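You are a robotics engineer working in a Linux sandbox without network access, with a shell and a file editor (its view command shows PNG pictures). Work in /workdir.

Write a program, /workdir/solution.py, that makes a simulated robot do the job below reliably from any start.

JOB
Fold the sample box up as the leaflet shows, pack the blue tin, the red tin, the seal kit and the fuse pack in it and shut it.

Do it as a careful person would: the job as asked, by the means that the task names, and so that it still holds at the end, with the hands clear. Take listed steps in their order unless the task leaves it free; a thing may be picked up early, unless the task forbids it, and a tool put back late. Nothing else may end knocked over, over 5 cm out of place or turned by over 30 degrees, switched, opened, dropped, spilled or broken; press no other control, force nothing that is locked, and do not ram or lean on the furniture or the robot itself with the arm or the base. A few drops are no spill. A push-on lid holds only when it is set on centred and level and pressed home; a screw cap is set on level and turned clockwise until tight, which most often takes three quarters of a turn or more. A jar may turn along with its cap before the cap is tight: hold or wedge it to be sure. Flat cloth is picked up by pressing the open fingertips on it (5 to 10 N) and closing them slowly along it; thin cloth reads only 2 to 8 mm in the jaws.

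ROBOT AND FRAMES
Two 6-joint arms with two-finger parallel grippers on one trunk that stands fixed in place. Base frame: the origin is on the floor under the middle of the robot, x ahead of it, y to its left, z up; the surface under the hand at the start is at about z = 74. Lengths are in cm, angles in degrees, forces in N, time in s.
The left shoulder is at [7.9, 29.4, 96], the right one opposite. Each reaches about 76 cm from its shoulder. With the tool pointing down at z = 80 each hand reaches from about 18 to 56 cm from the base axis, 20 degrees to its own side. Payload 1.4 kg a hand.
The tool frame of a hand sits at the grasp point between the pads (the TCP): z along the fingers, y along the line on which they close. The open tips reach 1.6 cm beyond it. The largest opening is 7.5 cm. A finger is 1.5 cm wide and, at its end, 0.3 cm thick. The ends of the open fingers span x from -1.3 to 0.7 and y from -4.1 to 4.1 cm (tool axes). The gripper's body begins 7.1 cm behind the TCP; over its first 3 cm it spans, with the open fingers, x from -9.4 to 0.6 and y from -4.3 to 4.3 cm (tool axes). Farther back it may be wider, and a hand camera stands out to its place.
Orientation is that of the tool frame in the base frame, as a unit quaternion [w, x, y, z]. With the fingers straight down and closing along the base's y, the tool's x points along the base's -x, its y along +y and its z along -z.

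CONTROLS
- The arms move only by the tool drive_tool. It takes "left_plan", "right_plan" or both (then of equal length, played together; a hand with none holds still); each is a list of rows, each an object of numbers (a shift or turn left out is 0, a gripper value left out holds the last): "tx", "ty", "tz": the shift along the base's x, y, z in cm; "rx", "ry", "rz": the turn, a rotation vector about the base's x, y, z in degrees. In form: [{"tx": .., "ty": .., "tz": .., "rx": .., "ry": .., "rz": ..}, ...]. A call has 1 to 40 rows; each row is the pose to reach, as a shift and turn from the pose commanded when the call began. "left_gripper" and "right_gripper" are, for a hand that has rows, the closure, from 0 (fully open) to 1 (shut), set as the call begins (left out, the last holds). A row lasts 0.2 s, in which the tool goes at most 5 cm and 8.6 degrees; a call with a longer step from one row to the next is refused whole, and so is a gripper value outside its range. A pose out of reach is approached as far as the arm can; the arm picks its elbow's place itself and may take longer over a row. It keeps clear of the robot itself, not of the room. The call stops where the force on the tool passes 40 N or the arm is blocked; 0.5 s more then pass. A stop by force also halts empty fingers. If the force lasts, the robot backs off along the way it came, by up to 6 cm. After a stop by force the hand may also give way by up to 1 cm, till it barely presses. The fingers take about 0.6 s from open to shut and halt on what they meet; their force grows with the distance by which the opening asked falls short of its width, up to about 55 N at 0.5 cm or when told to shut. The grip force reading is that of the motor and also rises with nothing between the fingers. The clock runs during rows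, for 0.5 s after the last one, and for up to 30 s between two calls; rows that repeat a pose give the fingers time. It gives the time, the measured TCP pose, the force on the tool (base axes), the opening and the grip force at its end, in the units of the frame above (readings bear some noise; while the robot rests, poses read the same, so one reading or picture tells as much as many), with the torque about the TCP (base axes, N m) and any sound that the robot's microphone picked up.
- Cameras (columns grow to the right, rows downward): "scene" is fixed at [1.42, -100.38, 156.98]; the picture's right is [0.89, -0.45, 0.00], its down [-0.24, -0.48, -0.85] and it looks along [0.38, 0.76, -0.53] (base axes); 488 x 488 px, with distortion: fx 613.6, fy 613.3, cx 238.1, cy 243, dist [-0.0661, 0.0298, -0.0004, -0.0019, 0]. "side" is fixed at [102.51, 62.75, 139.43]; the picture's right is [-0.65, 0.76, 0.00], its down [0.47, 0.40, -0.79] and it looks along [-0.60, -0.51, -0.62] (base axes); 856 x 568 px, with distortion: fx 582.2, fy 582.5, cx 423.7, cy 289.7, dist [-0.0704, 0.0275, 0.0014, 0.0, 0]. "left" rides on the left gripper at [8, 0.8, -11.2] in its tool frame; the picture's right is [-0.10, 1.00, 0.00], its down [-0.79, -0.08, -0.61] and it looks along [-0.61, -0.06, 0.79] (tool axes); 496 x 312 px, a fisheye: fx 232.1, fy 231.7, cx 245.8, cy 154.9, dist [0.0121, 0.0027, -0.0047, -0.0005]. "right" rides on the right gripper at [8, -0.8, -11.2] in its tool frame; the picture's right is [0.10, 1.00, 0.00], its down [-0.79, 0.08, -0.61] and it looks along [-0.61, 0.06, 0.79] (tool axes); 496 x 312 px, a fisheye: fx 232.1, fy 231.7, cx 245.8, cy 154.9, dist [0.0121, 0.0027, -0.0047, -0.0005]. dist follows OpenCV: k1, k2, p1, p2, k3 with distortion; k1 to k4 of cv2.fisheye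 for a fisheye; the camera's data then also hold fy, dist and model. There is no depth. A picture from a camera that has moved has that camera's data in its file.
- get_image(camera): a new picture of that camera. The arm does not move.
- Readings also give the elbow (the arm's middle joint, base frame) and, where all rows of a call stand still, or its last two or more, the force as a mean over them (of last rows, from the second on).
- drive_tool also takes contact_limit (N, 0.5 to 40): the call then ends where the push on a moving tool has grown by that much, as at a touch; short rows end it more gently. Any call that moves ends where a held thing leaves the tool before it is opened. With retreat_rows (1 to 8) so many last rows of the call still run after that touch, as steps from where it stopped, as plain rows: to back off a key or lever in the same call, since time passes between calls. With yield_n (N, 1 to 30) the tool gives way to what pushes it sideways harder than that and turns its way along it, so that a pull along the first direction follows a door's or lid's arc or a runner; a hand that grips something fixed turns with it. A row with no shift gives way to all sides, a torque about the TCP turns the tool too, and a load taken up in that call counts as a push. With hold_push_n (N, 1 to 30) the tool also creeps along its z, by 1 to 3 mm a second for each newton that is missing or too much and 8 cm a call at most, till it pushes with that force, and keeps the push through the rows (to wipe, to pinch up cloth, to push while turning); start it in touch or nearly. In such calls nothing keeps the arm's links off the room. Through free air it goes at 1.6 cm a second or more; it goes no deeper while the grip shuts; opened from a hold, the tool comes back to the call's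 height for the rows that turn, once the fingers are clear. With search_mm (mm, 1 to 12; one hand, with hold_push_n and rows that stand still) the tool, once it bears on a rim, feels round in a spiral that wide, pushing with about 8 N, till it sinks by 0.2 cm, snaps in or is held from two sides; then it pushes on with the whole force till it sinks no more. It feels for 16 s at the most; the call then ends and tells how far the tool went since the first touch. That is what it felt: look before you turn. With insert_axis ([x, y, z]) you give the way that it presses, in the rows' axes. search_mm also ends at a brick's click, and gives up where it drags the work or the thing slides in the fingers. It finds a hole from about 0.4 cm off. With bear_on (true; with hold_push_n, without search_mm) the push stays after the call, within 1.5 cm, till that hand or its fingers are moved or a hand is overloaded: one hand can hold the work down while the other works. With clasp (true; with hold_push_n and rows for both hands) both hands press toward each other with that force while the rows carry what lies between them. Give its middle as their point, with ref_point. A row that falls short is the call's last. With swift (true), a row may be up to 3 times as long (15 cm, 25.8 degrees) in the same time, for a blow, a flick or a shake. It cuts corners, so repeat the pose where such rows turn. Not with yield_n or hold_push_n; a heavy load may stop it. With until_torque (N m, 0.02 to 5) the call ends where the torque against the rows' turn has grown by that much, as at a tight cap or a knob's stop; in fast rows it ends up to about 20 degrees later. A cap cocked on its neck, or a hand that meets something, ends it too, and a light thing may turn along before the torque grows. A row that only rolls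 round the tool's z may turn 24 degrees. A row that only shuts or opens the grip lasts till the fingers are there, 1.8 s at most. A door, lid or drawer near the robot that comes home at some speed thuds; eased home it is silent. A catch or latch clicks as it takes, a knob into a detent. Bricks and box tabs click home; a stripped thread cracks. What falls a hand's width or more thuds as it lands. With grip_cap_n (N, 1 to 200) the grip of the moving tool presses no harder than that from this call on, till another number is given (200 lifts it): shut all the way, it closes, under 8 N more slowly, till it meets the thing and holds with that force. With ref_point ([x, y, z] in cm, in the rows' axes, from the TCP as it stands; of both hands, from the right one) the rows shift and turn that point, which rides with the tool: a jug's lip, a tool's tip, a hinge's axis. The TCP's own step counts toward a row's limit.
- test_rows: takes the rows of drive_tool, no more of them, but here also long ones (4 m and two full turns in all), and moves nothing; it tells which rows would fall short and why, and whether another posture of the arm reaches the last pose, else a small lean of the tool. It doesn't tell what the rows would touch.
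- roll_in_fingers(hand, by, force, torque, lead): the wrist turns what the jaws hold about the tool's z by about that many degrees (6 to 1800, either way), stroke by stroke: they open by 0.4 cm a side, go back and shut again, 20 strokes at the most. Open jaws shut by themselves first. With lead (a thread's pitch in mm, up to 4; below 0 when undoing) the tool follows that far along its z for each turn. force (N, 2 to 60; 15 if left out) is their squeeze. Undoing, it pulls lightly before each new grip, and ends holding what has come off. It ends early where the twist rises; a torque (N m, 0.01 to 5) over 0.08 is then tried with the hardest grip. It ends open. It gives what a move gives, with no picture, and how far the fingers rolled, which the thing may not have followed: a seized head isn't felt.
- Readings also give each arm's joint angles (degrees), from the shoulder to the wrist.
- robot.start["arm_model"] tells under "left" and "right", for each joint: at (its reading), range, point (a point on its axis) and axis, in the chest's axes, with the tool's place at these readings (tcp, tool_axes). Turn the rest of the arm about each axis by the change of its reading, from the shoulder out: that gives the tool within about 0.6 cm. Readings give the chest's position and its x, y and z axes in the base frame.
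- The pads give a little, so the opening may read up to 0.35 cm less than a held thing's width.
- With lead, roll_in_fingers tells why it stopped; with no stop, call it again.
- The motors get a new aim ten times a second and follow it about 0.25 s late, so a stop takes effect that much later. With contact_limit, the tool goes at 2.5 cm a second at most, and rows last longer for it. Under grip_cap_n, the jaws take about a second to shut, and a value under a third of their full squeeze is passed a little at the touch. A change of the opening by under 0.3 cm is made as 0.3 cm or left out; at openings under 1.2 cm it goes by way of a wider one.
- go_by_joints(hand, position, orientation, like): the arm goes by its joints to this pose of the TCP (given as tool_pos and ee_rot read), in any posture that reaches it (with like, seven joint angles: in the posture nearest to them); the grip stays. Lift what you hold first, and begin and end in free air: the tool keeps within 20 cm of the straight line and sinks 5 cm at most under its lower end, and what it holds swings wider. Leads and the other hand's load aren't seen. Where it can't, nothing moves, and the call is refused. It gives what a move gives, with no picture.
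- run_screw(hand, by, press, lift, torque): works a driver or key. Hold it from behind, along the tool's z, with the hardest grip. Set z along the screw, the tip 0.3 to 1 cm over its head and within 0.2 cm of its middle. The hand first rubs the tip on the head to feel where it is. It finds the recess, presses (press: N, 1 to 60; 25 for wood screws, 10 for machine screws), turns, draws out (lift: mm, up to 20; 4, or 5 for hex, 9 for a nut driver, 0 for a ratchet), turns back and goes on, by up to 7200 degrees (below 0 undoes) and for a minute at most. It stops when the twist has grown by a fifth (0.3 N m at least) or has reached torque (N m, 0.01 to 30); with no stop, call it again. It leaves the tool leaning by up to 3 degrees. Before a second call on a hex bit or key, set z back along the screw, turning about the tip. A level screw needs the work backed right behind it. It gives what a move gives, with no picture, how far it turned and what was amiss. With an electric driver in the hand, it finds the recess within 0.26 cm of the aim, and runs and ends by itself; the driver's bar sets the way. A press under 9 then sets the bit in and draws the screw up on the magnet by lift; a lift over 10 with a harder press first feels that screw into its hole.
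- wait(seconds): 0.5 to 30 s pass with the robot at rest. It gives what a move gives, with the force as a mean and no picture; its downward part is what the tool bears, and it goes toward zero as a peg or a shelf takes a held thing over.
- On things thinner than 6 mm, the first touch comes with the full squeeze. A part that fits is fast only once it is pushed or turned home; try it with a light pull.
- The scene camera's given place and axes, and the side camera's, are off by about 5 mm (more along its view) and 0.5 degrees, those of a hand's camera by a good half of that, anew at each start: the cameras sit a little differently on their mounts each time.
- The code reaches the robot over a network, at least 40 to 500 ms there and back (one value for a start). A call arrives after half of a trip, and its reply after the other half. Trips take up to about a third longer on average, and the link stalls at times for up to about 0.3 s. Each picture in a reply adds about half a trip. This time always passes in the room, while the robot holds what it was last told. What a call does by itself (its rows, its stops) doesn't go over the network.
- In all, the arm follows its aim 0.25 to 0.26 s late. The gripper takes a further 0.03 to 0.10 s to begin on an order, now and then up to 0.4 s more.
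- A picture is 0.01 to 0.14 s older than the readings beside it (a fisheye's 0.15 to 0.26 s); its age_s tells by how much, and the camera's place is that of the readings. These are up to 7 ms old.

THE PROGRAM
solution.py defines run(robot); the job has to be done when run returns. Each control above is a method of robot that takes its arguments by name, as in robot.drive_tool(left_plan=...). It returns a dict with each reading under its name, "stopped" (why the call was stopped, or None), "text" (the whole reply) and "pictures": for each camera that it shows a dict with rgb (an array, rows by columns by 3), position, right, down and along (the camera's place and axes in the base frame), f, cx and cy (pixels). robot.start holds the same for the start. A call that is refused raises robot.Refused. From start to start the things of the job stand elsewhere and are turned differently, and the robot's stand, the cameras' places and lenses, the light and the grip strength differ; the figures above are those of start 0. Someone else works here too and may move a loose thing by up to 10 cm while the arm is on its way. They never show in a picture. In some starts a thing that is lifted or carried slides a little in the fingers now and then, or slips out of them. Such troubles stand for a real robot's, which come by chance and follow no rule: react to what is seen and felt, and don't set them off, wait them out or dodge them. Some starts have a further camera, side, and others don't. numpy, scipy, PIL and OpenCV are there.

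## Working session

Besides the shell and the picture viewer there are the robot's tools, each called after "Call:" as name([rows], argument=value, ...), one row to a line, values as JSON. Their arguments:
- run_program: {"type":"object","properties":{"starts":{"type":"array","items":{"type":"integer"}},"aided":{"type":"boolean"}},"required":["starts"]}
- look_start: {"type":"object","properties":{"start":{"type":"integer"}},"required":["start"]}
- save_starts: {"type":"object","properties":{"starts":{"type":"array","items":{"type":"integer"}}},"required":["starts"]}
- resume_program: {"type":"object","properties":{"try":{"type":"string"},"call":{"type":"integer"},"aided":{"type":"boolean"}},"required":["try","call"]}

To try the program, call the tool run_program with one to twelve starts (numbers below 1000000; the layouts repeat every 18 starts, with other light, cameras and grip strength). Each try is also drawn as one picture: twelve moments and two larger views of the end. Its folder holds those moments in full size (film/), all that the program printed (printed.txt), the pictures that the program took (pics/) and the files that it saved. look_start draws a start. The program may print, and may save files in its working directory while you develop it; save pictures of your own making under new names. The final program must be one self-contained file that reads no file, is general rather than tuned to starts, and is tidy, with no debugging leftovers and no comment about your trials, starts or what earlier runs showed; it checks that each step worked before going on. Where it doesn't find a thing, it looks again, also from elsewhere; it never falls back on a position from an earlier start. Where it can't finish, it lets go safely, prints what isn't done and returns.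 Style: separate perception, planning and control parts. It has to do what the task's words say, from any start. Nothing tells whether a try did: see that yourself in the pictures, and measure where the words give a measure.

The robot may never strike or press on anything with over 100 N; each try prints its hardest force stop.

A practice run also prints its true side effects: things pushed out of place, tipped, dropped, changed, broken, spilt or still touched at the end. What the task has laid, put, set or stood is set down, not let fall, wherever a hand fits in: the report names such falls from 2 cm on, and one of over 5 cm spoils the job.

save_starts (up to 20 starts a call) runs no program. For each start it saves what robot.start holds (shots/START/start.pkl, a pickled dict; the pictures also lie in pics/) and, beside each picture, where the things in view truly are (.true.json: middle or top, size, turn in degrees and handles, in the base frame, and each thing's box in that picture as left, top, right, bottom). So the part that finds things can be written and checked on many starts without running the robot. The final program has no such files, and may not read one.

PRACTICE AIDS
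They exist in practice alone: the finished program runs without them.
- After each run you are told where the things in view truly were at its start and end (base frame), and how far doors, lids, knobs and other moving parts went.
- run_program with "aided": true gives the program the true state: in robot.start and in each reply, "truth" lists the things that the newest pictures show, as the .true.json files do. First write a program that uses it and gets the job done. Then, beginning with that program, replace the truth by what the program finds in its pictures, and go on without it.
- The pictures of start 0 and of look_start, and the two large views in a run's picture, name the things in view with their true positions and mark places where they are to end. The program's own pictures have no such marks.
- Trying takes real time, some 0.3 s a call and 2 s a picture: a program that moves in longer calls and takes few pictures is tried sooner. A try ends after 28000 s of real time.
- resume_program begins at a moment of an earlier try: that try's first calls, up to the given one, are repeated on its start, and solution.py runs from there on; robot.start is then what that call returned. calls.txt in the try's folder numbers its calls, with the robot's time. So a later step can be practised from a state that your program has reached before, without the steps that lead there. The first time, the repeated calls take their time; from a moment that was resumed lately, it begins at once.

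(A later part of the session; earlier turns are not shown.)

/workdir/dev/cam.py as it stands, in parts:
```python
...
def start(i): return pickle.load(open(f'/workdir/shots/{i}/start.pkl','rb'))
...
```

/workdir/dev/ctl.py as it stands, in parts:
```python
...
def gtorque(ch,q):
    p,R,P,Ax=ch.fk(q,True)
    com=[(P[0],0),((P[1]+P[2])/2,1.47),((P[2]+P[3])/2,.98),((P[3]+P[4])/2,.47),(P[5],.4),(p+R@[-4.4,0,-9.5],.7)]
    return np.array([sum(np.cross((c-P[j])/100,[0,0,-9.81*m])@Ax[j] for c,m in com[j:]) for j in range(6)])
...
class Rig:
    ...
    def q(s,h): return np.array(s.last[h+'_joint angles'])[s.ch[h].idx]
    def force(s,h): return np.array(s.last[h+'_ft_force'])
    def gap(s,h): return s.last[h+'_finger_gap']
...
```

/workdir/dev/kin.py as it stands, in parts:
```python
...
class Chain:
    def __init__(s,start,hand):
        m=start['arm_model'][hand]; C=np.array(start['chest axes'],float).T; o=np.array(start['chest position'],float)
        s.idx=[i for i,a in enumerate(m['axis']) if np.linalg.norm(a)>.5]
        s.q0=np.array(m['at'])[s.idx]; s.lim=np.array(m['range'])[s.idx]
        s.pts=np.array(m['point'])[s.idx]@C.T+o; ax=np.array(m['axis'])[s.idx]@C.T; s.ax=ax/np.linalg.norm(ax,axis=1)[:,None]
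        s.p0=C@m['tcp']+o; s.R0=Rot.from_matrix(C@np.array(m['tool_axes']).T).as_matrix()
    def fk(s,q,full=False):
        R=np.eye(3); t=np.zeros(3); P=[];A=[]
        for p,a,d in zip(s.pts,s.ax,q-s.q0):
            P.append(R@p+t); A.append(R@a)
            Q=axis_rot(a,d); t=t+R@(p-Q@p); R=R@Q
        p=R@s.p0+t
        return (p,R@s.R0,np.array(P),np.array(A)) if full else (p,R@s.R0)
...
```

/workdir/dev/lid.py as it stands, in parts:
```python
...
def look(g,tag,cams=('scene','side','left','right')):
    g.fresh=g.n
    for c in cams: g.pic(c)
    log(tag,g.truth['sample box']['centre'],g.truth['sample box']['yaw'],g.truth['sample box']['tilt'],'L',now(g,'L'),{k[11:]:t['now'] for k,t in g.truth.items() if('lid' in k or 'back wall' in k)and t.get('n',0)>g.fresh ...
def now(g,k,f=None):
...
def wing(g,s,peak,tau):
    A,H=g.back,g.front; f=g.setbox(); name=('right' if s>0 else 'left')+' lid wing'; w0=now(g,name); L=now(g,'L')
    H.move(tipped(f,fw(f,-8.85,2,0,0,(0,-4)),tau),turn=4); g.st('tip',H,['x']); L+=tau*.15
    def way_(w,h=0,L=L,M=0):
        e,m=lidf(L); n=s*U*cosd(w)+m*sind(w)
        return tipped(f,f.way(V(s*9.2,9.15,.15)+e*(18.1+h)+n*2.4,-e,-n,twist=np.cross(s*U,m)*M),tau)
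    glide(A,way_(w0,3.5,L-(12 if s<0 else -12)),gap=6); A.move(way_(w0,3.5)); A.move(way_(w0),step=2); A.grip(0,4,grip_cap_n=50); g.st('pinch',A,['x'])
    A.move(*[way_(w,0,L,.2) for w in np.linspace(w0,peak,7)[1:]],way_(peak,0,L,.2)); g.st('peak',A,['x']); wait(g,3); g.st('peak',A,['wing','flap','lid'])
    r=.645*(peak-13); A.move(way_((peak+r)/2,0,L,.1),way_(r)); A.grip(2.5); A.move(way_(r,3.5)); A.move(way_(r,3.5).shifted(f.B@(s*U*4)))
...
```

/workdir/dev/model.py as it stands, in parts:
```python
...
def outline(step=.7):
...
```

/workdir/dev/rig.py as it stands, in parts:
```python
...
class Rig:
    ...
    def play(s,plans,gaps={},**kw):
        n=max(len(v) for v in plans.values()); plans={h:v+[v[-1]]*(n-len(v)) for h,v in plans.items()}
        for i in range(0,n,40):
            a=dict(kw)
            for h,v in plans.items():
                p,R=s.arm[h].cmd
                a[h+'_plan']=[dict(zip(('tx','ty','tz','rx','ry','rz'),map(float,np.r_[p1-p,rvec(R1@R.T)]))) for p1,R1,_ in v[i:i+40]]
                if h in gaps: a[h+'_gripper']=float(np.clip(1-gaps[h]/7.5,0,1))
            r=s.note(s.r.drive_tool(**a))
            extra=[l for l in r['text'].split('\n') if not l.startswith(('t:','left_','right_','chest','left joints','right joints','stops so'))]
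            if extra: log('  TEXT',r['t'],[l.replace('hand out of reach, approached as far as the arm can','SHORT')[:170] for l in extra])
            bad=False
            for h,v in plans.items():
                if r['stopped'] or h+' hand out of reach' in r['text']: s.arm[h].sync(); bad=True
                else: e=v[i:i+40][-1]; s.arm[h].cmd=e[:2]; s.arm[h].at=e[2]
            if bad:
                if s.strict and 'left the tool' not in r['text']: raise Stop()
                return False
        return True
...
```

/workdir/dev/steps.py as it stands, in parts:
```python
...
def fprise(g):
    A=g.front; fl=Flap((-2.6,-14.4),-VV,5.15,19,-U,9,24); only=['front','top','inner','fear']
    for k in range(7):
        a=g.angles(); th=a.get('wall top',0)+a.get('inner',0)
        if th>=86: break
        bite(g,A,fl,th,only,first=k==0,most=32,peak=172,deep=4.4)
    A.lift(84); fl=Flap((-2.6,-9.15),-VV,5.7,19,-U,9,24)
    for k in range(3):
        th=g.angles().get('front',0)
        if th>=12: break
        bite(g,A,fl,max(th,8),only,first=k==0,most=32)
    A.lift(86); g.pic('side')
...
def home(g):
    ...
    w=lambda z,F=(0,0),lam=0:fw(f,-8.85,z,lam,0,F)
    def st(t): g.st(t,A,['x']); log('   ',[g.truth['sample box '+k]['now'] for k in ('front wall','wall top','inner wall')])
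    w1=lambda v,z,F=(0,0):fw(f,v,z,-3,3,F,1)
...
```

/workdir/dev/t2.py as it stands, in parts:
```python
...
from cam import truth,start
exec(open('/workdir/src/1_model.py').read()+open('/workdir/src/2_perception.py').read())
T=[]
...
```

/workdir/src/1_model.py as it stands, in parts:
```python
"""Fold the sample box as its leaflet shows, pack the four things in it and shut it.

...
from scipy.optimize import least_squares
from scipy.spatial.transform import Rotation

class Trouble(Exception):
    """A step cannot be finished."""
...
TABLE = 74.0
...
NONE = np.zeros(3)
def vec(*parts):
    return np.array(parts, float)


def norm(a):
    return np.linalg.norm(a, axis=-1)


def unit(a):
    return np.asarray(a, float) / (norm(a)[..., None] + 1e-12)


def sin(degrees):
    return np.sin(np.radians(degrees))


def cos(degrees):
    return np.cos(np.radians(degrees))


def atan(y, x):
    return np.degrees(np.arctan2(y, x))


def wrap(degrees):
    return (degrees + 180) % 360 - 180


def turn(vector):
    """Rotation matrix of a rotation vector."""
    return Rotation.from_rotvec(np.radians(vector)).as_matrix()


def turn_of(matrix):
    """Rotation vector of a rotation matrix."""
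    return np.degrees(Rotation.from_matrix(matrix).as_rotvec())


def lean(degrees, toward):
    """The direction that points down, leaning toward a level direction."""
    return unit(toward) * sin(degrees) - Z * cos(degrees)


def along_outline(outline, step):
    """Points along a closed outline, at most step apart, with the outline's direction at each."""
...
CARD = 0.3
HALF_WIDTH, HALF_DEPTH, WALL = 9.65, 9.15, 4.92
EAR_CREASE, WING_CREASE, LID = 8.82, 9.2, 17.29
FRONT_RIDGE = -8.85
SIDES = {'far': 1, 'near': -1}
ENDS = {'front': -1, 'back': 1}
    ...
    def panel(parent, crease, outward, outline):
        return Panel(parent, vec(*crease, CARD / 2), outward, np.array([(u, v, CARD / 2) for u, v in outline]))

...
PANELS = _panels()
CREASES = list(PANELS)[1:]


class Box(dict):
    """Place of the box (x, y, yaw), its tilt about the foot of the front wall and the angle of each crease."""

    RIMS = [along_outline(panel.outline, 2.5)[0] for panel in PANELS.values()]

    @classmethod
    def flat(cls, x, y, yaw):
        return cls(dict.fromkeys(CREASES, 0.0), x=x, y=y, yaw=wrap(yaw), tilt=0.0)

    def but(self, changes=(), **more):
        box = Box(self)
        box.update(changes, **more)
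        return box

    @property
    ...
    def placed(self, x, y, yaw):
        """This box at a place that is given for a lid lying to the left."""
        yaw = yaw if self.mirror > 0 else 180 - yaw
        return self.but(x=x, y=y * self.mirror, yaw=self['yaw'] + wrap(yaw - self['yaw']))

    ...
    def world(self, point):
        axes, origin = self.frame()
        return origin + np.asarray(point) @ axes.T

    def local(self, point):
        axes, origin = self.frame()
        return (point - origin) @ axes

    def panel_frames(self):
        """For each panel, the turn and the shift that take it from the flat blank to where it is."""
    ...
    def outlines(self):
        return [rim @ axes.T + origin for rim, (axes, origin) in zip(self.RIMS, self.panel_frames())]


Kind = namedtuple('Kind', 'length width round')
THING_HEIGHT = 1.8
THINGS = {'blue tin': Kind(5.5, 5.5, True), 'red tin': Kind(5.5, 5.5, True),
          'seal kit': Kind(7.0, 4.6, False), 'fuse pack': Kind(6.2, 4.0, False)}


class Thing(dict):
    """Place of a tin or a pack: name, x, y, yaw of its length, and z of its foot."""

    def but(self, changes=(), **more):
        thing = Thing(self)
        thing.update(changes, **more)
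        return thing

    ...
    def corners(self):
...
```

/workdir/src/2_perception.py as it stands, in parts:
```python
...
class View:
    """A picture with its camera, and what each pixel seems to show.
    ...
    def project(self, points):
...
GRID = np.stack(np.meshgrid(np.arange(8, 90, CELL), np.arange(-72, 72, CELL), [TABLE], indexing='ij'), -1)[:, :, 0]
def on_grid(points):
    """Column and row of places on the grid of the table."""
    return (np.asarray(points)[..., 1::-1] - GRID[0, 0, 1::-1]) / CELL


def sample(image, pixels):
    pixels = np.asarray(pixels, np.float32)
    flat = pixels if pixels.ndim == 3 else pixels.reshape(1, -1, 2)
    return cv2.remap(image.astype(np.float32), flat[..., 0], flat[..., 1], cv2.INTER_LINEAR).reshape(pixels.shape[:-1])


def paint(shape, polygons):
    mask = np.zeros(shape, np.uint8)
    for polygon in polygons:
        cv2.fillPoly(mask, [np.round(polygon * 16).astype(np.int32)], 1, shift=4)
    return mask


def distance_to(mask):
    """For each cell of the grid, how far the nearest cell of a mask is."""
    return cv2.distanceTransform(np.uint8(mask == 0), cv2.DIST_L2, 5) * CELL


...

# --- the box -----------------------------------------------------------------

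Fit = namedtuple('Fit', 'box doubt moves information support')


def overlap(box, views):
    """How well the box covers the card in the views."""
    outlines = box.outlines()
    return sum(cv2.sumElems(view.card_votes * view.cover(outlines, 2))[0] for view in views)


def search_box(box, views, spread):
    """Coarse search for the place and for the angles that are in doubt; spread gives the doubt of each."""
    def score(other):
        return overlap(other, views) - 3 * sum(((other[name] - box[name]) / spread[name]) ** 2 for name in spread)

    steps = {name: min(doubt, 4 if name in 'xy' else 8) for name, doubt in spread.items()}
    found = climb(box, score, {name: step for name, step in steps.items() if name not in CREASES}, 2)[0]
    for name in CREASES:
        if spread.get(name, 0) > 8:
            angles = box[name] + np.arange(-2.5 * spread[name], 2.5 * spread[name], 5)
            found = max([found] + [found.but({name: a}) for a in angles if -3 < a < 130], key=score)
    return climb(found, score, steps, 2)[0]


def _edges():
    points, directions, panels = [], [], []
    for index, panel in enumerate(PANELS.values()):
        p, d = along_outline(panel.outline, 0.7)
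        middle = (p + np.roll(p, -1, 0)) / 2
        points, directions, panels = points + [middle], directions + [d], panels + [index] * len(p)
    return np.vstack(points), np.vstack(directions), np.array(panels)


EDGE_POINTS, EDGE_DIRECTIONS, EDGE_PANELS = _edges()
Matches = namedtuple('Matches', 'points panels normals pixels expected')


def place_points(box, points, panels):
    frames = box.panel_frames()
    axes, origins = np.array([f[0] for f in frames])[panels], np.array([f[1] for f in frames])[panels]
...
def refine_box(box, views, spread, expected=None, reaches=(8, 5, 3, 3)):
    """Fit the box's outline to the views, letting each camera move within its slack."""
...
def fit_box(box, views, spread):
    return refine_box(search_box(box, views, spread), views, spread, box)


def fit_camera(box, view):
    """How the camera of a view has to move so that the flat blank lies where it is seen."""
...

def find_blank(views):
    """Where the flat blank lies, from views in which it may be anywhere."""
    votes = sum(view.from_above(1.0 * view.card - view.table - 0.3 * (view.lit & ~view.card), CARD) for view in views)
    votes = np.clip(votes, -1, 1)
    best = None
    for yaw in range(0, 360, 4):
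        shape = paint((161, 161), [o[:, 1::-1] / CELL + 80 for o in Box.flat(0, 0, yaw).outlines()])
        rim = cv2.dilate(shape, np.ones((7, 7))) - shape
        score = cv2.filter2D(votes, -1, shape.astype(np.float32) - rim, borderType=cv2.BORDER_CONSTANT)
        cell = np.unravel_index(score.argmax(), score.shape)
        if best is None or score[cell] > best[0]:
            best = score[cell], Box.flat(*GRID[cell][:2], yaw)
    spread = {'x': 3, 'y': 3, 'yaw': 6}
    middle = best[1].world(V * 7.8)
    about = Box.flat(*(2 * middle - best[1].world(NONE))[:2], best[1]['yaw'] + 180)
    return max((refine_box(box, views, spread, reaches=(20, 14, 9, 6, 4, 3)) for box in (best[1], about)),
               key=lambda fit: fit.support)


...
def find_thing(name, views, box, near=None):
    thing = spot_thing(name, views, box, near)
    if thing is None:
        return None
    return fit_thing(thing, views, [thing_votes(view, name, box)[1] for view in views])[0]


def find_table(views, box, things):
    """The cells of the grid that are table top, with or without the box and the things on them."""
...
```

```bash
cd /workdir/src; python3 - <<'E'
p='1_model.py'; s=open(p).read()
s=s.replace("from scipy.spatial.transform import Rotation","from scipy.spatial import cKDTree\nfrom scipy.spatial.transform import Rotation")
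s=s.replace('''def turn(vector):
    """Rotation matrix of a rotation vector."""
    return Rotation.from_rotvec(np.radians(vector)).as_matrix()
''','''def turn(vector):
    """Rotation matrix of a rotation vector."""
    return cv2.Rodrigues(np.radians(np.asarray(vector, float)))[0]
''')
s=s.replace('''CREASES = list(PANELS)[1:]

''','''CREASES = list(PANELS)[1:]


def _surface(outline):
    grid = np.mgrid[-14:15:2, -19:36:2].reshape(2, -1).T
    inside = [(u, v, CARD / 2) for u, v in grid.tolist() if cv2.pointPolygonTest(np.float32(outline[:, :2]), (u, v), False) > 0]
    return np.vstack([along_outline(outline, 1.5)[0], np.reshape(inside, (-1, 3))])

''')
s=s.replace('''panel in PANELS.values()]

    @classmethod''','''panel in PANELS.values()]
    SURFACES = [_surface(panel.outline) for panel in PANELS.values()]

    @classmethod''')
s=s.replace('''zip(self.RIMS, self.panel_frames())]
''','''zip(self.RIMS, self.panel_frames())]

    def surface(self):
        return np.vstack([points @ axes.T + origin for points, (axes, origin) in zip(self.SURFACES, self.panel_frames())])

    def on_panel(self, name, point):
        """Where a point of the flat blank has got to, in box axes."""
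        axes, origin = self.panel_frames()[list(PANELS).index(name)]
        return self.local(origin + axes @ point)

    def distance(self, other):
        """How far the base or the lid would have to move to lie as in the other box."""
        return max(norm(self.world(V * v) - other.world(V * v)) for v in (-12, 22))
''')
open(p,'w').write(s)
p='2_perception.py'; s=open(p).read()
s=s.replace('''def find_blank(views):''','''FINGER_EDGES = [((0.5, 4.1, 1.12), (0, 1, 0.2)), ((0.5, 4.185, 0.72), (0, 1, 0.2)), ((0.5, 4.295, 0.12), (0, 1, 0.2)),
                ((0.5, 4.4, -0.48), (0, 1, 0.2)), ((0.5, 4.53, -1), (0, 1, 0.25)), ((0.05, 3.8, 1.43), (0, -1, 0.25)),
                ((-0.67, 3.8, 1.19), (0, -1, 0.2)), ((-1.17, 3.8, 0.69), (0, -1, 0.15))] + 3 * [((0.5, 3.94, 1.58), (0, 0, 1))]


def fit_mount(view, position, axes):
    """How far a hand's camera sits from its given place (tool axes), from the outline of the open fingers."""
    edges = np.array([np.array(edge) * [1, side, 1] for side in (1, -1) for edge in FINGER_EDGES]) @ axes.T
    points = edges[:, 0] + position
    brightness = np.clip(view.value, 0.28, 0.72)
    pixels = view.project(points)
    normals = unit(view.project(points + 0.05 * edges[:, 1]) - pixels)
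    slopes = np.stack([(view.project(points - 0.01 * axis) - pixels) / 0.01 for axis in axes.T], -1)
    shifts = np.mgrid[-0.9:0.91:0.06, -0.9:0.91:0.06, -0.9:0.91:0.06].reshape(3, -1).T
    moved = pixels + np.einsum('pik,gk->gpi', slopes, shifts)
    shift = shifts[(sample(brightness, moved + 1.2 * normals) - sample(brightness, moved - 1.2 * normals)).sum(1).argmax()]
    offsets = np.arange(-3, 3.1, 0.25)
    for _ in range(3):
        line = view.project(points - axes @ shift)[:, None] + normals[:, None] * offsets[:, None]
        rise = np.clip(np.diff(sample(brightness, line)), 0, None) ** 2
        misses = rise @ (offsets[1:] - 0.125) / (rise.sum(1) + 1e-9)
        shift = shift + np.linalg.lstsq(np.einsum('pi,pik->pk', normals, slopes), misses, rcond=None)[0]
    return shift


def find_blank(views):''')
s=s.rstrip()+'''


def find_furniture(top):
    """Points that stand for whatever takes up the far part of the table."""
    depth = distance_to(top)
    taken = ((GRID[..., 0] > 54) & (depth > 0.9))[::3, ::3]
    cells, depth = GRID[::3, ::3][taken], depth[::3, ::3][taken]
    return np.vstack([cells[(depth > height / 12) & (depth < height / 12 + 5)] + Z * height for height in range(0, 32, 2)])


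'''
open(p,'w').write(s)
E
cat > 3_planning.py <<'E'
# =============================================================================
# Planning
# =============================================================================

TIP = vec(0.6, 0, 1.6)
OPEN = 7.5
DOWN = np.diag([-1.0, 1, -1])
BEAM_FRONT, BEAM_TOP = 16.0, 100.0

# Balls (x, y, z, radius in tool axes) that make up a finger, from its pad, and the rest of a hand.
FINGER_BALLS = np.array([(0.2, 0.2, 1.2, 0.4), (-1, 0.2, 0.6, 0.4), (0, 0.4, -1, 0.7), (-3, 0.3, -1, 0.6),
                         (-5, 0.4, -2.7, 0.7), (-7, 0.4, -4.2, 0.7), (-9, 0.4, -5.6, 0.8), (0, 0.5, -3.5, 1),
                         (-3, 0.3, -4.5, 1.4)])
HAND_BALLS = np.array([(x, y, -8.3, 2.2) for x in (-1.5, -7.3) for y in (-5, 0, 5)] +
                      [(-4.4, 0, -12, 4.5), (-4.4, 0, -17, 4.5), (7.3, 0, -11.5, 2.5), (3, 0, -11, 2)])


class Way(namedtuple('Way', 'position axes force torque', defaults=(NONE, NONE))):
    """A pose of a hand, with the force and the torque that it is to exert there."""

    @property
    def tip(self):
        return self.position + self.axes @ TIP

    def shifted(self, by):
        return self._replace(position=self.position + by)

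    def backed(self, by):
        """This pose drawn back along the fingers, exerting nothing."""
        return Way(self.position - self.axes[:, 2] * by, self.axes)

    def toward(self, other, share):
        axes = turn(turn_of(other.axes @ self.axes.T) * share) @ self.axes
        tip, force, torque = (a + (b - a) * share for a, b in
                              ((self.tip, other.tip), (self.force, other.force), (self.torque, other.torque)))
        return Way(tip - axes @ TIP, axes, force, torque)


def tool_axes(along, camera):
    along = unit(along)
    across = unit(camera - along * (camera @ along))
    return np.stack([across, np.cross(along, across), along], 1)


def aim(box, tip, along, camera, finger=NONE, push=NONE, twist=NONE):
    """A way given in box axes. finger leads from between the fingertips to the one that is meant."""
    frame = box.frame()[0]
    axes, tip, force = tool_axes(frame @ along, frame @ camera), box.world(tip), frame @ push
    position = tip - axes @ TIP - frame @ finger
    return Way(position, axes, force, np.cross((tip - position) / 100, force) + box.mirror * frame @ twist)


def astride(box, v, z, slant=0, finger=0, push=(0, 0), u=-1.5):
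    """A hand that closes along V, its fingers leaning toward the lid by slant.

    (u, v, z) is the place of the fingertip that lies by finger toward the lid from the middle.
    """
    rock = turn(U * slant)
    return aim(box, vec(u, v, z), rock @ -Z, -U, rock @ V * finger, vec(0, *push))


def crease_moment(angle, length):
    return 0.0006 * length * (8 + 0.38 * angle)


# --- the arms ----------------------------------------------------------------

Posture = namedtuple('Posture', 'position axes joints spindles')


class Chain:
    """Kinematics of an arm with soft joints, which stand a little off their readings."""

    STIFFNESS = np.radians([80, 80, 80, 10, 10, 10])
    GIVE = vec(0, 0.08, 0, 0.85, 0.4, 0)
    WEIGHTS = 9.81 * vec(0, 1.47, 0.98, 0.47, 0.4, 0.7)

    def __init__(self, start, hand):
        model = start['arm_model'][hand]
        chest, origin = np.array(start['chest axes'], float).T, vec(*start['chest position'])
        used = norm(np.array(model['axis'], float)) > 0.5
        self.rest, self.limits = np.array(model['at'])[used], np.array(model['range'])[used]
        self.joints = np.array(model['point'])[used] @ chest.T + origin
        self.spindles = unit(np.array(model['axis'])[used] @ chest.T)
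        self.position, self.axes = chest @ model['tcp'] + origin, turn(turn_of(chest @ np.array(model['tool_axes']).T))
        self.offsets = np.zeros(6)
        joints = self.joints
        self.heading = atan(*(joints[1] - joints[0])[1::-1])
        ahead = vec(cos(self.heading), sin(self.heading), 0)
        wrist = joints[5] + self.spindles[5] * ((joints[4] - joints[5]) @ self.spindles[5])
        links = np.diff([joints[1], joints[2], joints[3], wrist], axis=0)
        self.wrist, self.lengths = self.axes.T @ (wrist - self.position), norm(links)
        self.slopes = (atan(links @ ahead, links[:, 2]) + [180, 0, 0]) % 360 - [180, 0, 0]
        self.shoulder = (joints[1] - joints[0]) @ ahead

    def posture(self, angles):
        axes, shift, joints, spindles = np.eye(3), NONE, [], []
        for joint, spindle, change in zip(self.joints, self.spindles, angles - self.rest):
            joints.append(axes @ joint + shift)
            spindles.append(axes @ spindle)
            axes = axes @ turn(spindle * change)
            shift = joints[-1] - axes @ joint
        return Posture(axes @ self.position + shift, axes @ self.axes, np.array(joints), np.array(spindles))

    def way(self, angles):
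        return Way(*self.posture(angles)[:2])

    def solve(self, way):
        """Joint angles for a pose, and by how much the arm is too short for it."""
        def between(a, b, about):
            return atan(np.linalg.det([a, b, about]), a @ b)

        wrist = way.position + way.axes @ self.wrist - self.joints[0]
        heading = atan(wrist[1], wrist[0])
        ahead = vec(cos(heading), sin(heading), 0)
        upper, fore, short = self.lengths
        last = atan(way.axes[:, 2] @ ahead, way.axes[2, 2]) % 360
        out = wrist @ ahead - self.shoulder - short * sin(last)
        up = wrist[2] + self.joints[0, 2] - self.joints[1, 2] - short * cos(last)
        span = np.hypot(out, up)
        bend = np.degrees(np.arccos(np.clip((span ** 2 - upper ** 2 - fore ** 2) / (2 * upper * fore), -1, 1)))
        first = atan(out, up) - atan(fore * sin(bend), upper + fore * cos(bend))
        pitches = np.diff(vec(first, first + bend, last) - self.slopes, prepend=0)
        swing, spindles = wrap(heading - self.heading) * self.spindles[0, 2], self.spindles
        left = (turn(spindles[0] * swing) @ turn(spindles[1] * pitches.sum())).T @ way.axes @ self.axes.T
        angles = self.rest + vec(swing, *pitches, between(spindles[5], left @ spindles[5], spindles[4]),
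                                 between(left.T @ spindles[4], spindles[4], spindles[5]))
        angles[5] = wrap(angles[5])
        return angles, max(0, span - upper - fore)

    def torques(self, angles, way):
        """The torques that the arm's weight puts on the joints, and those that the way's push takes."""
        position, axes, joints, spindles = self.posture(angles)
        middles = np.vstack([joints[0], (joints[1:4] + joints[2:5]) / 2, joints[5], position + axes @ (-4.4, 0, -9.5)])
        arms = np.triu(np.ones((6, 6)))[..., None] * (middles - joints[:, None]) * self.WEIGHTS[:, None] / 100
        weight = (np.cross(arms.sum(1), -Z) * spindles).sum(1)
        return weight, ((np.cross((position - joints) / 100, way.force) + way.torque) * spindles).sum(1)

    def actual(self, read, exerting=Way(NONE, DOWN)):
        """Where the hand truly is when it reads as this pose."""
        angles = self.solve(read)[0]
        weight, push = self.torques(angles, exerting)
        return self.way(angles + self.offsets + self.GIVE * (weight - push))

    def drive(self, way):
        """The motor angles at a way, those to command for its push, and the arm's shortfall."""
        angles, shortfall = self.solve(way)
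        weight, push = self.torques(angles, way)
        motors = angles - self.offsets - self.GIVE * (weight - push)
        return motors, motors + push / self.STIFFNESS, shortfall

    def leeway(self, angles):
        return min((angles - self.limits[:, 0]).min(), (self.limits[:, 1] - angles).min(), angles[2] - 12)

    def margin(self, way):
        """How many degrees the arm has to spare for a way; below zero it can't be reached."""
        motors, command, shortfall = self.drive(way)
        rest, lead = self.way(motors), self.way(command)
        strain = min(12.7 - norm(lead.position - rest.position), 22.5 - norm(turn_of(lead.axes @ rest.axes.T)))
        return min(self.leeway(motors), self.leeway(command), 3 * beam_clearance(hand_balls(lead, OPEN)),
                   10 * strain) - 100 * shortfall

    def balls(self, angles, gap, load=0):
        posture = self.posture(angles)
        elbow, wrist, knuckle = posture.joints[2:5]
        links = np.vstack([np.linspace(elbow, wrist, 5), knuckle])
        return np.vstack([hand_balls(posture, gap, load), np.c_[links, np.full(6, 5.0)]])


def hand_balls(way, gap, load=0):
    """The balls of a hand in the base frame; load is the radius of a thing that it holds."""
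    finger = FINGER_BALLS + (0, gap / 2, 0, 0)
    held = [(-0.5 + (load - 1) * cos(a), (load - 1) * sin(a), 1, 1.1) for a in range(0, 360, 45) if load]
    balls = np.vstack([finger, finger * (1, -1, 1, 1), HAND_BALLS, np.reshape(held, (-1, 4))])
    return np.c_[balls[:, :3] @ way.axes.T + way.position, balls[:, 3]]


def beam_clearance(balls):
    """How far the balls stay from the beam that carries the arms."""
    return np.maximum(balls[:, 0] - balls[:, 3] - BEAM_FRONT, balls[:, 2] - balls[:, 3] - BEAM_TOP).min()


class Room:
    """What an arm has to keep clear of: points, the balls of the other arm, the table and the beam."""

    def __init__(self, points, other):
        self.tree, self.other = cKDTree(points), other

    def around(self, balls):
        apart = norm(balls[:, None, :3] - self.other[:, :3]) - balls[:, 3:] - self.other[:, 3]
        return min((self.tree.query(balls[:, :3])[0] - balls[:, 3]).min(), apart.min() - 2, beam_clearance(balls) + 1)

    def clearance(self, balls):
        return min(self.around(balls), (balls[:, 2] - balls[:, 3]).min() - TABLE)


def routes(chain, start, goal, room, gap, load=0):
    """Lists of ways that lead from start to goal with room to spare, the shortest first."""
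    def clearance(angles):
        return min(room.clearance(chain.balls(angles, gap, load)), chain.leeway(angles) / 2)

    def clear(angles):
        position = chain.way(angles).position
        needed = min(2.5, *(spare + 0.25 * norm(position - end.position) for spare, end in zip(spares, (start, goal))))
        return clearance(angles) > needed - 0.4

    def leg(a, b):
        return np.linspace(stops[a], stops[b], int(abs((stops[a] - stops[b]) * pace).max() / 3) + 2)[1:]

    def passable(a, b):
        if (a, b) not in known:
            known[a, b] = all(clear(angles) for angles in leg(a, b)[::-1])
        return known[a, b]

    def ways(path):
        return [chain.way(angles) for a, b in zip(path, path[1:]) for angles in leg(a, b)][:-1] + [goal]

    pace, known = vec(1.3, 1.3, 1, 0.7, 0.7, 0.5), {}
    stops = [chain.solve(start)[0], chain.solve(goal)[0]]
    spares = [clearance(angles) for angles in stops]
    if passable(0, 1):
        yield ways([0, 1])
    chance = np.random.default_rng(0)
    vias = [way for end in (start, goal) for by in (4, 9) for way in (end.backed(by), end.shifted(Z * by))]
    for share in np.clip(chance.uniform(-0.4, 1.4, 160), 0, 1):
        way = chain.way(stops[0] + (stops[1] - stops[0]) * share)
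        vias.append(Way(way.position + chance.normal(Z * 4, (7, 9, 5)), turn(chance.normal(0, 10, 3)) @ way.axes))
    stops += [angles for angles, shortfall in map(chain.solve, vias) if not shortfall and clear(angles)][:70]
    length = norm((np.array(stops)[:, None] - stops) * pace) + 8
    between = range(2, len(stops))
    paths = [(0, a, 1) for a in between] + [(0, a, b, 1) for a in between for b in between if a != b]
    for path in sorted(paths, key=lambda path: sum(length[a, b] for a, b in zip(path, path[1:]))):
        if passable(0, path[1]) and passable(path[-2], 1) and passable(*path[1:3]):
            yield ways(path)


Sighting = namedtuple('Sighting', 'read camera fit mount')


def camera_move(read, actual, mount, camera):
    """Shift and turn from a hand camera's given pose to its true one."""
    position = actual.position + actual.axes @ (read.axes.T @ (camera - read.position) + mount[:3])
    return np.r_[position - camera, turn_of(actual.axes @ turn(mount[3:]) @ read.axes.T)]


def fit_arms(chains, sightings, blank):
    """Joint offsets and camera mounts that explain both hands' views of the blank, and where it truly lies."""
    def misses(state):
        spin, middle, out = turn(Z * state[2]), blank.world(NONE), [state[:3] / 0.5]
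        for chain, seen, own in zip(chains, sightings, state[3:].reshape(2, 12)):
            chain.offsets = own[:6]
            out += [own[:6] / (0.6, 1, 1, 2, 2, 1.5), (own[6:9] - np.median([s.mount for s in seen], 0)) / 0.07, own[9:] / 0.3]
            for s in seen:
                model, move = camera_move(s.read, chain.actual(s.read), own[6:], s.camera), s.fit.moves
                place = middle + spin @ (s.camera + move[:3] - middle) + vec(*state[:2], 0)
                miss = np.r_[s.camera + model[:3] - place, turn_of(turn(model[3:]) @ (spin @ turn(move[3:])).T)]
                doubt = 0.5 * np.linalg.inv(s.fit.information) + np.diag(np.repeat((0.07, 0.12), 3) ** 2)
                out.append(np.linalg.solve(np.linalg.cholesky(doubt), miss))
        return np.concatenate(out)

    chains = [copy.copy(chain) for chain in chains]
    state = least_squares(misses, np.zeros(27), loss='soft_l1', f_scale=2, diff_step=1e-3, max_nfev=25).x
    blank = blank.but({name: blank[name] + change for name, change in zip(('x', 'y', 'yaw'), state)})
    return state[3:].reshape(2, 2, 6), blank, np.sqrt(np.mean(misses(state) ** 2))


E
cat > 4_control.py <<'E'
# =============================================================================
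# Control
# =============================================================================

Row = namedtuple('Row', 'command way')


class Arm:
    """One arm: it goes by ways, and makes their pushes by leading the soft joints."""

    def __init__(self, rig, hand):
        self.rig, self.hand, self.side = rig, hand, 1 if hand == 'left' else -1
        self.chain, self.mount = Chain(rig.reply, hand), np.zeros(6)
        self.command = self.way = self.read()
        self.holding = None

    @property
    def gap(self):
        return self.rig.reply[self.hand + '_finger_gap']

    def read(self):
        w, x, y, z = self.rig.reply[self.hand + '_ee_rot']
        return Way(vec(*self.rig.reply[self.hand + '_tool_pos']), Rotation.from_quat((x, y, z, w)).as_matrix())

    def pose(self):
        return self.chain.actual(self.read(), self.way)

    def balls(self):
        return self.chain.balls(self.chain.solve(self.pose())[0], self.gap)

    def resync(self):
        self.command, self.way = self.read(), self.chain.actual(self.read())

    def reaches(self, *ways, margin=2):
        return all(self.chain.margin(way) > margin for way in ways)

    def rows(self, ways, step=4.0, spin=7.5):
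        def command(way):
            _, angles, shortfall = self.chain.drive(way)
            return Way(*way[:2]) if shortfall else self.chain.way(angles)

        def count(a, b, step, spin):
            return max(1, int(np.ceil(max(norm(b.position - a.position) / step, norm(turn_of(b.axes @ a.axes.T)) / spin))))

        rows = [Row(self.command, self.way)]
        for goal in ways:
            first = rows[-1]
            for share in np.linspace(0, 1, count(first.command, command(goal), step, spin) + 1)[1:]:
                way, last = first.way.toward(goal, share), rows[-1].command
                target = command(way)
                parts = count(last, target, 4.7, 8.3)
                rows += [Row(last.toward(target, (part + 1) / parts), way) for part in range(parts)]
        return rows[1:]

    def plan(self, rows):
        steps = [np.r_[row.command.position - self.command.position, turn_of(row.command.axes @ self.command.axes.T)]
                 for row in rows]
        return {self.hand + '_plan': [dict(zip(('tx', 'ty', 'tz', 'rx', 'ry', 'rz'), step.tolist())) for step in steps]}

    def move(self, *ways, gap=None, cap=None, step=4.0, spin=7.5):
        self.rig.play({self: self.rows(ways, step, spin)}, gap, cap)

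    def grip(self, gap, rows=1, cap=None):
        self.rig.play({self: [Row(self.command, self.way)] * rows}, gap, cap)

    def allows(self, rows):
        """Whether the robot would go through these rows without falling short."""
        every = len(rows) // 40 + 1
        return 'short by' not in self.rig.robot.test_rows(**self.plan(rows[::-every][::-1]))['text']


class Rig:
    """The robot, with its latest readings and what it has heard."""

    def __init__(self, robot):
        self.robot, self.reply, self.clicks = robot, robot.start, 0
        self.arms = [Arm(self, hand) for hand in ('right', 'left')]

    def note(self, reply):
        self.reply = reply
        self.clicks += sum(line.count('click') for line in reply['text'].splitlines() if line.startswith('heard'))

    def wait(self, seconds):
        self.note(self.robot.wait(seconds=seconds))

    def picture(self, camera):
        return self.robot.get_image(camera=camera)['pictures'][camera]

    def play(self, plans, gap=None, cap=None):
        length = max(map(len, plans.values()))
        plans = {arm: rows + rows[-1:] * (length - len(rows)) for arm, rows in plans.items()}
        for first in range(0, length, 40):
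            call = {} if cap is None else {'grip_cap_n': cap}
            for arm, rows in plans.items():
                call.update(arm.plan(rows[first:first + 40]))
                if gap is not None:
                    call[arm.hand + '_gripper'] = float(np.clip(1 - gap / OPEN, 0, 1))
            self.note(self.robot.drive_tool(**call))
            fault = self.reply['stopped'] or ('out of reach' in self.reply['text'] and 'a pose was out of reach')
            for arm, rows in plans.items():
                if self.reply['stopped'] or f'{arm.hand} hand out of reach' in self.reply['text']:
                    arm.resync()
                else:
                    arm.command, arm.way = rows[first:first + 40][-1]
            if fault:
                raise Trouble(f'a move was cut short ({fault})')


class Workplace:
    """What is known of the box, the things and the table, with the looking and travelling that rest on it."""

    def __init__(self, robot):
        self.rig = Rig(robot)
        self.arms = self.rig.arms
        self.fixed = {name: np.zeros(6) for name in ('scene', 'side') if name in robot.start['pictures']}
        self.box, self.things, self.packed = None, {}, []
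        self.top, self.edge, self.furniture = None, None, np.zeros((0, 3))

    @property
    def front(self):
        """The arm on the side of the front wall."""
        return self.arms[self.box.mirror < 0]

    @property
    def back(self):
        return self.arms[self.box.mirror > 0]

    def expect(self, changes):
        self.box = self.box.but(changes)

    def view(self, camera, slack=(0.4, 0.4)):
        """A new view from an arm or from a fixed camera."""
        if camera in self.fixed:
            return View(self.rig.picture(camera), slack).moved(self.fixed[camera])
        view = View(self.rig.picture(camera.hand), slack)
        return view.moved(camera_move(camera.read(), camera.pose(), camera.mount, view.position))

    def look(self, *arms, creases=(), doubt=12):
        """Find the box anew, and the angles of some creases. The first arm's view decides where it is."""
        angles = dict.fromkeys(creases, doubt)
        cameras, views = [*arms, *self.fixed], []
        for camera in cameras:
            views.append(self.view(camera, (0.4, 0.4) if views else (0.1, 0.25)))
            if creases and len(views) < min(3, len(cameras)):
                continue
            fit = fit_box(self.box, views, {'x': 1.5, 'y': 1.5, 'yaw': 3, **angles})
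            if fit.support > 0.6 and max(fit.doubt['x'], fit.doubt['y']) < 0.4:
                break
        else:
            guesses = [self.box.but(x=self.box['x'] + x, y=self.box['y'] + y) for x in (-6, 0, 6) for y in (-6, 0, 6)]
            guess = max((search_box(guess, views, {'x': 8, 'y': 8, 'yaw': 15}) for guess in guesses),
                        key=lambda guess: overlap(guess, views))
            fit = max(fit, fit_box(guess, views, {'x': 1.5, 'y': 1.5, 'yaw': 3, **angles}), key=lambda fit: fit.support)
            if fit.support < 0.35:
                raise Trouble('the box is not seen as it should be')
        self.box = fit.box
        return fit

    def room(self, arm, without=None):
        points = [self.furniture, self.box.surface()]
        points += [thing.corners() for name, thing in self.things.items() if name not in (without, arm.holding)]
        return Room(np.vstack(points), next(other for other in self.arms if other is not arm).balls())

    def travel(self, arm, goal, gap=None, cap=None):
        """Take a hand through free air to a pose."""
        load = self.things[arm.holding].radius if arm.holding else 0
        found = routes(arm.chain, arm.pose(), goal, self.room(arm), max(arm.gap, gap or 0), load)
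        for route, _ in zip(found, range(8)):
            rows = arm.rows(route + [goal])
            if arm.allows(rows):
                return self.rig.play({arm: rows}, gap, cap)
        raise Trouble(f'the {arm.hand} hand finds no free way')

    def approach(self, arm, way_for, gap=None, cap=None, **look):
        """Travel to a pose that goes with the box and look from there; follow the box if it has been moved."""
        for _ in range(4):
            before = self.box
            self.travel(arm, way_for(before), gap, cap)
            self.look(arm, **look)
            if self.box.distance(before) < 2.5:
                return
        raise Trouble('the box does not keep its place')

    def park(self, arm):
        rest = Way(vec(31, 38 * arm.side, 95), DOWN)
        if norm(arm.way.position - rest.position) > 1 or arm.gap < 7:
            self.travel(arm, rest, OPEN)


E
```

```text
(no output)
```

```bash
cd /workdir/src; python3 - <<'E'
p='3_planning.py'; s=open(p).read()
s=s.replace(", diff_step=1e-3","")
s+='''# --- the box -----------------------------------------------------------------

# Places (x, y, yaw) of the box at which the hands can do each part of the folding.
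FOR_NEAR_SIDE, FOR_FRONT, FOR_LID = (39, -4, 0), (36, -3.5, -1), (38, -7, 5)
FOR_WINGS, FOR_PACKING = (38, -5, 16), (38, -5, 3)

Edge = namedtuple('Edge', 'crease outward width camera pitch sideways deepest')
EDGES = {'far side': Edge((HALF_WIDTH, -5), U, 4.93, -V, 5, 2, 5.2),
         'near side': Edge((-HALF_WIDTH, -5), -U, 4.93, -V, 15, 3, 5.2),
         'inner': Edge((-2.6, -14.4), -V, 5.15, -U, 9, 4, 2.6)}


class Bite:
    """Raising a panel off the table: one finger pins the card behind the crease, the other draws the panel up."""

    PRESS = 24

    def __init__(self, box, edge, angle):
        self.box, self.edge = box, edge
        reach = edge.width * max(0, cos(angle))
        self.depth = min(edge.deepest, 6.65 - reach)
        self.span = reach + self.depth
        self.gap = min(OPEN, self.span + 0.9)

    def way(self, rock=-2, gap=None, height=0, press=0, moment=0):
        edge, hinge = self.edge, np.cross(self.edge.outward, Z)
        rocked = turn(hinge * rock)
        return aim(self.box, vec(*edge.crease, CARD + height) - edge.outward * self.depth,
                   rocked @ lean(edge.pitch, -edge.camera), rocked @ edge.camera,
                   -rocked @ edge.outward * (self.gap if gap is None else gap) / 2,
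                   -(Z + edge.outward * edge.sideways / self.PRESS) * press, hinge * moment)

    def rocked(self, rock, gap):
        return self.way(rock, gap, press=self.PRESS, moment=min(0.2, rock * 0.015))


def slope(angle):
    """The directions along a panel that rises toward the lid by an angle, and out of its inner face."""
    return vec(0, cos(angle), sin(angle)), vec(0, -sin(angle), cos(angle))


def on_lid(back, lid, along, off=0):
    """A point of the lid's outer face, for these slopes of the back wall and of the lid."""
    hinge = vec(0, HALF_DEPTH, CARD / 2) + slope(back)[0] * WALL
    return hinge + slope(lid)[0] * along - slope(lid)[1] * (CARD / 2 + off)


def slide_path(box, goal):
    """Places on the way of a slide, which keeps to the robot's side of the straight line."""
    lead = 2 if goal['x'] < box['x'] else 1
    return [box.but({name: box[name] + (goal[name] - box[name]) * min(1, share * (lead if name == 'x' else 1))
                     for name in ('x', 'y', 'yaw')}) for share in np.linspace(0, 1, 5)]


def swept_cells(box):
    """The cells of the table that the box and the fingers pass over during the folding."""
    def patch(box, near, far):
        return box.world([(-4, near, 0), (6, near, 0), (6, far, 0), (-4, far, 0)])

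    tray = box.but(dict.fromkeys([name for name in CREASES if 'side' in name or 'ear' in name] + ['front', 'top', 'inner'], 90))
    boxes = slide_path(box, box.placed(*FOR_NEAR_SIDE)) + [box.placed(*FOR_FRONT), tray.placed(*FOR_LID)]
    outlines = [outline for b in boxes + [tray.placed(*FOR_WINGS).but(back=30)] for outline in b.outlines()]
    outlines += [patch(box.placed(*FOR_FRONT), -25, -19), patch(box.placed(*FOR_LID), 35, 42)]
    return paint(GRID.shape[:2], [on_grid(outline) for outline in outlines])


# --- the things --------------------------------------------------------------

Grip = namedtuple('Grip', 'arm heading slant width')


def holding_way(foot, heading, slant=0):
    """The hand that holds a thing, its camera toward heading and its fingers leaning the other way by slant."""
    camera = vec(cos(heading), sin(heading), 0)
    axes = tool_axes(lean(slant, -camera), camera)
    return Way(foot + camera * (1.1 - slant / 30) + Z * 0.35 - axes @ TIP, axes)


def grips(thing, arms):
    """The ways of taking a thing, the safest first."""
    kind = thing.kind
    sides = [(0, kind.width), (180, kind.width)]
    if not kind.round and kind.length < OPEN - 1:
        sides += [(90, kind.length), (270, kind.length)]
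    options = [(slant + 2 * abs(askew) * (not kind.round) + 10 * (width > kind.width),
                Grip(arm, thing['yaw'] + side + askew, slant, width))
               for arm in arms for slant in (0, 14, 28, 40) for side, width in sides
               for askew in (range(0, 180, 15) if kind.round else (0, -13, 13, -25, 25))]
    return sorted(options, key=lambda option: option[0])


def usable(arm, way, room, gap):
    """How much room and reach an arm has to spare for setting down or taking up at a way."""
    reach = min(arm.chain.margin(way), arm.chain.margin(way.backed(6))) / 4
    if reach < 0.5:
        return min(reach, 0)
    balls = [arm.chain.balls(arm.chain.solve(w)[0], gap) for w in (way, way.backed(3), way.backed(6))]
    return min(reach, *(room.around(b) + 0.5 for b in balls))


def slots(box, thing, others, arm):
    """Free places for a thing in the box, as (foot, heading), those on the arm's own side first."""
    places = []
    for row in (arm.side * box.mirror, -arm.side * box.mirror):
        v = 7.7 - thing.kind.length / 2 if row > 0 else thing.kind.length / 2 - 6.4
        toward = box.frame()[0] @ V * row
        places += [(box.world(vec(u, v, CARD)), atan(toward[1], toward[0])) for u in (4.3, -4.3)]
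    return [place for place in places if all(norm(other.foot - place[0]) > 5 for other in others)]


def free_spots(thing, others, free, shoulder):
    """Places on free cells of the table that an arm reaches with ease, the nearest to the thing first."""
    cells, spare = GRID[::4, ::4], distance_to(~free)[::4, ::4]
    reach = norm(cells[..., :2] - shoulder[:2])
    good = (spare > thing.radius + 3) & (reach > 25) & (reach < 47) & (cells[..., 0] > 27)
    for other in others:
        good &= norm(cells - other.foot) > thing.radius + other.radius + 4.5
    return sorted(cells[good], key=lambda cell: norm(cell - thing.foot))


'''
open(p,'w').write(s)
p='1_model.py'; s=open(p).read()
a=s.index('    def on_panel'); b=s.index('    def distance(self')
s=s[:a]+s[b:]
open(p,'w').write(s)
p='4_control.py'; s=open(p).read()
s=s.replace("None, None, np.zeros((0, 3))","None, None, np.full((1, 3), 999.0)")
s=s.replace("points = [self.furniture, self.box.surface()]","points = [self.furniture] + ([self.box.surface()] if self.box else [])")
s=s.replace("if arm.allows(rows):","if len(rows) < 5 or arm.allows(rows):")
s=s.replace("def approach(self, arm, way_for, gap=None, cap=None, **look):","def approach(self, arm, way_for, gap=None, cap=None, helpers=(), **look):").replace("self.look(arm, **look)","self.look(arm, *helpers, **look)")
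open(p,'w').write(s)
E
cat > 5_steps.py <<'E'
# =============================================================================
# The job
# =============================================================================
# --- getting to know the place -----------------------------------------------

# Poses for looking at the blank: shift from its base in x and to the arm's side, height, yaw, roll and pitch.
LOOKOUTS = ((-1, 6, 90, -10, 0, 0), (0, 4, 88, -80, -15, 0), (2, 5, 86, 10, -20, 0), (4, 2, 90, -30, 0, -15),
            (0, -2, 87, 15, 12, 5))


def locate_blank(place):
    for arm in place.arms:
        place.park(arm)
    views = [place.view(name, (0.6, 0.5)) for name in place.fixed] + [place.view(arm, (1, 3)) for arm in place.arms]
    fit = find_blank(views)
    if fit.support < 0.4:
        raise Trouble('the flat box is not found')
    place.box = fit.box


def sight_blank(place, arm):
    """An arm's views of the flat blank from several poses."""
    box, sightings = place.box, []
    for x, y, z, yaw, roll, pitch in LOOKOUTS:
        axes = turn(vec(roll * arm.side, pitch, 0)) @ turn(Z * yaw * arm.side) @ DOWN
        wanted = Way(vec(min(box['x'], 42) + x, box['y'] + 6 * box.mirror + y * arm.side, z), axes)
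        ways = [wanted.toward(Way(vec(38, 18 * arm.side, 87), axes), share) for share in np.linspace(0, 1, 12)]
        place.travel(arm, next((way for way in ways if arm.reaches(way, margin=6)), ways[-1]), OPEN)
        view = View(place.rig.picture(arm.hand), (1, 3))
        fit = fit_camera(box, view)
        if fit.support > 0.6:
            sightings.append(Sighting(arm.read(), view.position, fit, fit_mount(view, *arm.read()[:2])))
    place.park(arm)
    if len(sightings) < 3:
        raise Trouble(f'the {arm.hand} hand does not see the flat box well')
    return sightings


def calibrate(place):
    """Find the blank, and learn from it how far the arms and the cameras are off."""
    locate_blank(place)
    sightings = [sight_blank(place, arm) for arm in place.arms]
    errors, place.box, misfit = fit_arms([arm.chain for arm in place.arms], sightings, place.box)
    if misfit > 2.5:
        raise Trouble('the views of the flat box do not agree')
    for arm, (offsets, mount) in zip(place.arms, errors):
        arm.chain.offsets, arm.mount = offsets, mount
        arm.way = arm.chain.actual(arm.command)
    views = [View(place.rig.picture(name), (0.6, 0.5)) for name in place.fixed]
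    place.fixed = dict(zip(place.fixed, refine_box(place.box, views, {}).moves))


def sweep_views(place):
    """Views of the whole table."""
    views = []
    for arm in place.arms:
        place.travel(arm, Way(vec(42, 36 * arm.side, 93), tool_axes(lean(22, X), -X)), OPEN)
        views.append(place.view(arm))
        place.park(arm)
        views.append(place.view(arm))
    return views + [place.view(name) for name in place.fixed]


def take_stock(place):
    views = sweep_views(place)
    found = {name: find_thing(name, views, place.box) for name in THINGS}
    place.things = {name: thing for name, thing in found.items() if thing}
    place.top, place.edge = find_table(views, place.box, place.things.values())
    place.furniture = np.vstack([place.furniture[:1], find_furniture(place.top)])


# --- moving the things -------------------------------------------------------

def find_again(place, name):
    """Look all over the table for a thing."""
    place.things.pop(name, None)
    thing = find_thing(name, sweep_views(place), place.box)
    if thing is None:
        raise Trouble(f'the {name} is not found')
    place.things[name] = thing


def look_closely(place, arm, name):
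    """Find a thing from a hand that hovers over where it was; tells whether it is still there."""
    before = place.things[name]
    thing = find_thing(name, [place.view(arm)], place.box, near=before)
    if thing is None:
        find_again(place, name)
        return False
    place.things[name] = thing = thing.but(yaw=before['yaw'] + wrap(2 * (thing['yaw'] - before['yaw'])) / 2)
    return norm(thing.foot - before.foot) < 2 and (thing.kind.round or abs(thing['yaw'] - before['yaw']) < 15)


def choose_grip(place, name, upright=False):
    thing, best = place.things[name], None
    rooms = {arm: place.room(arm, without=name) for arm in place.arms}
    for cost, grip in grips(thing, sorted(place.arms, key=lambda arm: -arm.side * thing['y'])[:1]):
        if (upright and cost) or (best and cost > best[0]):
            break
        spare = usable(grip.arm, holding_way(thing.foot, grip.heading, grip.slant), rooms[grip.arm], OPEN)
        if spare > 0.5 and (best is None or cost + 3 * max(0, 4 - spare) < best[0]):
            best = cost + 3 * max(0, 4 - spare), grip
    return best and best[1]


def pick(place, name, upright=False):
    """Take a thing up. Gives the grip, or None if no grip of the kind asked for reaches it."""
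    for _ in range(5):
        if name not in place.things:
            find_again(place, name)
        grip, before = choose_grip(place, name, upright), place.things[name]
        if grip is None:
            return None
        arm = grip.arm
        place.travel(arm, holding_way(before.foot, grip.heading, grip.slant).backed(6), OPEN, 14)
        if not look_closely(place, arm, name):
            continue
        thing = place.things[name]
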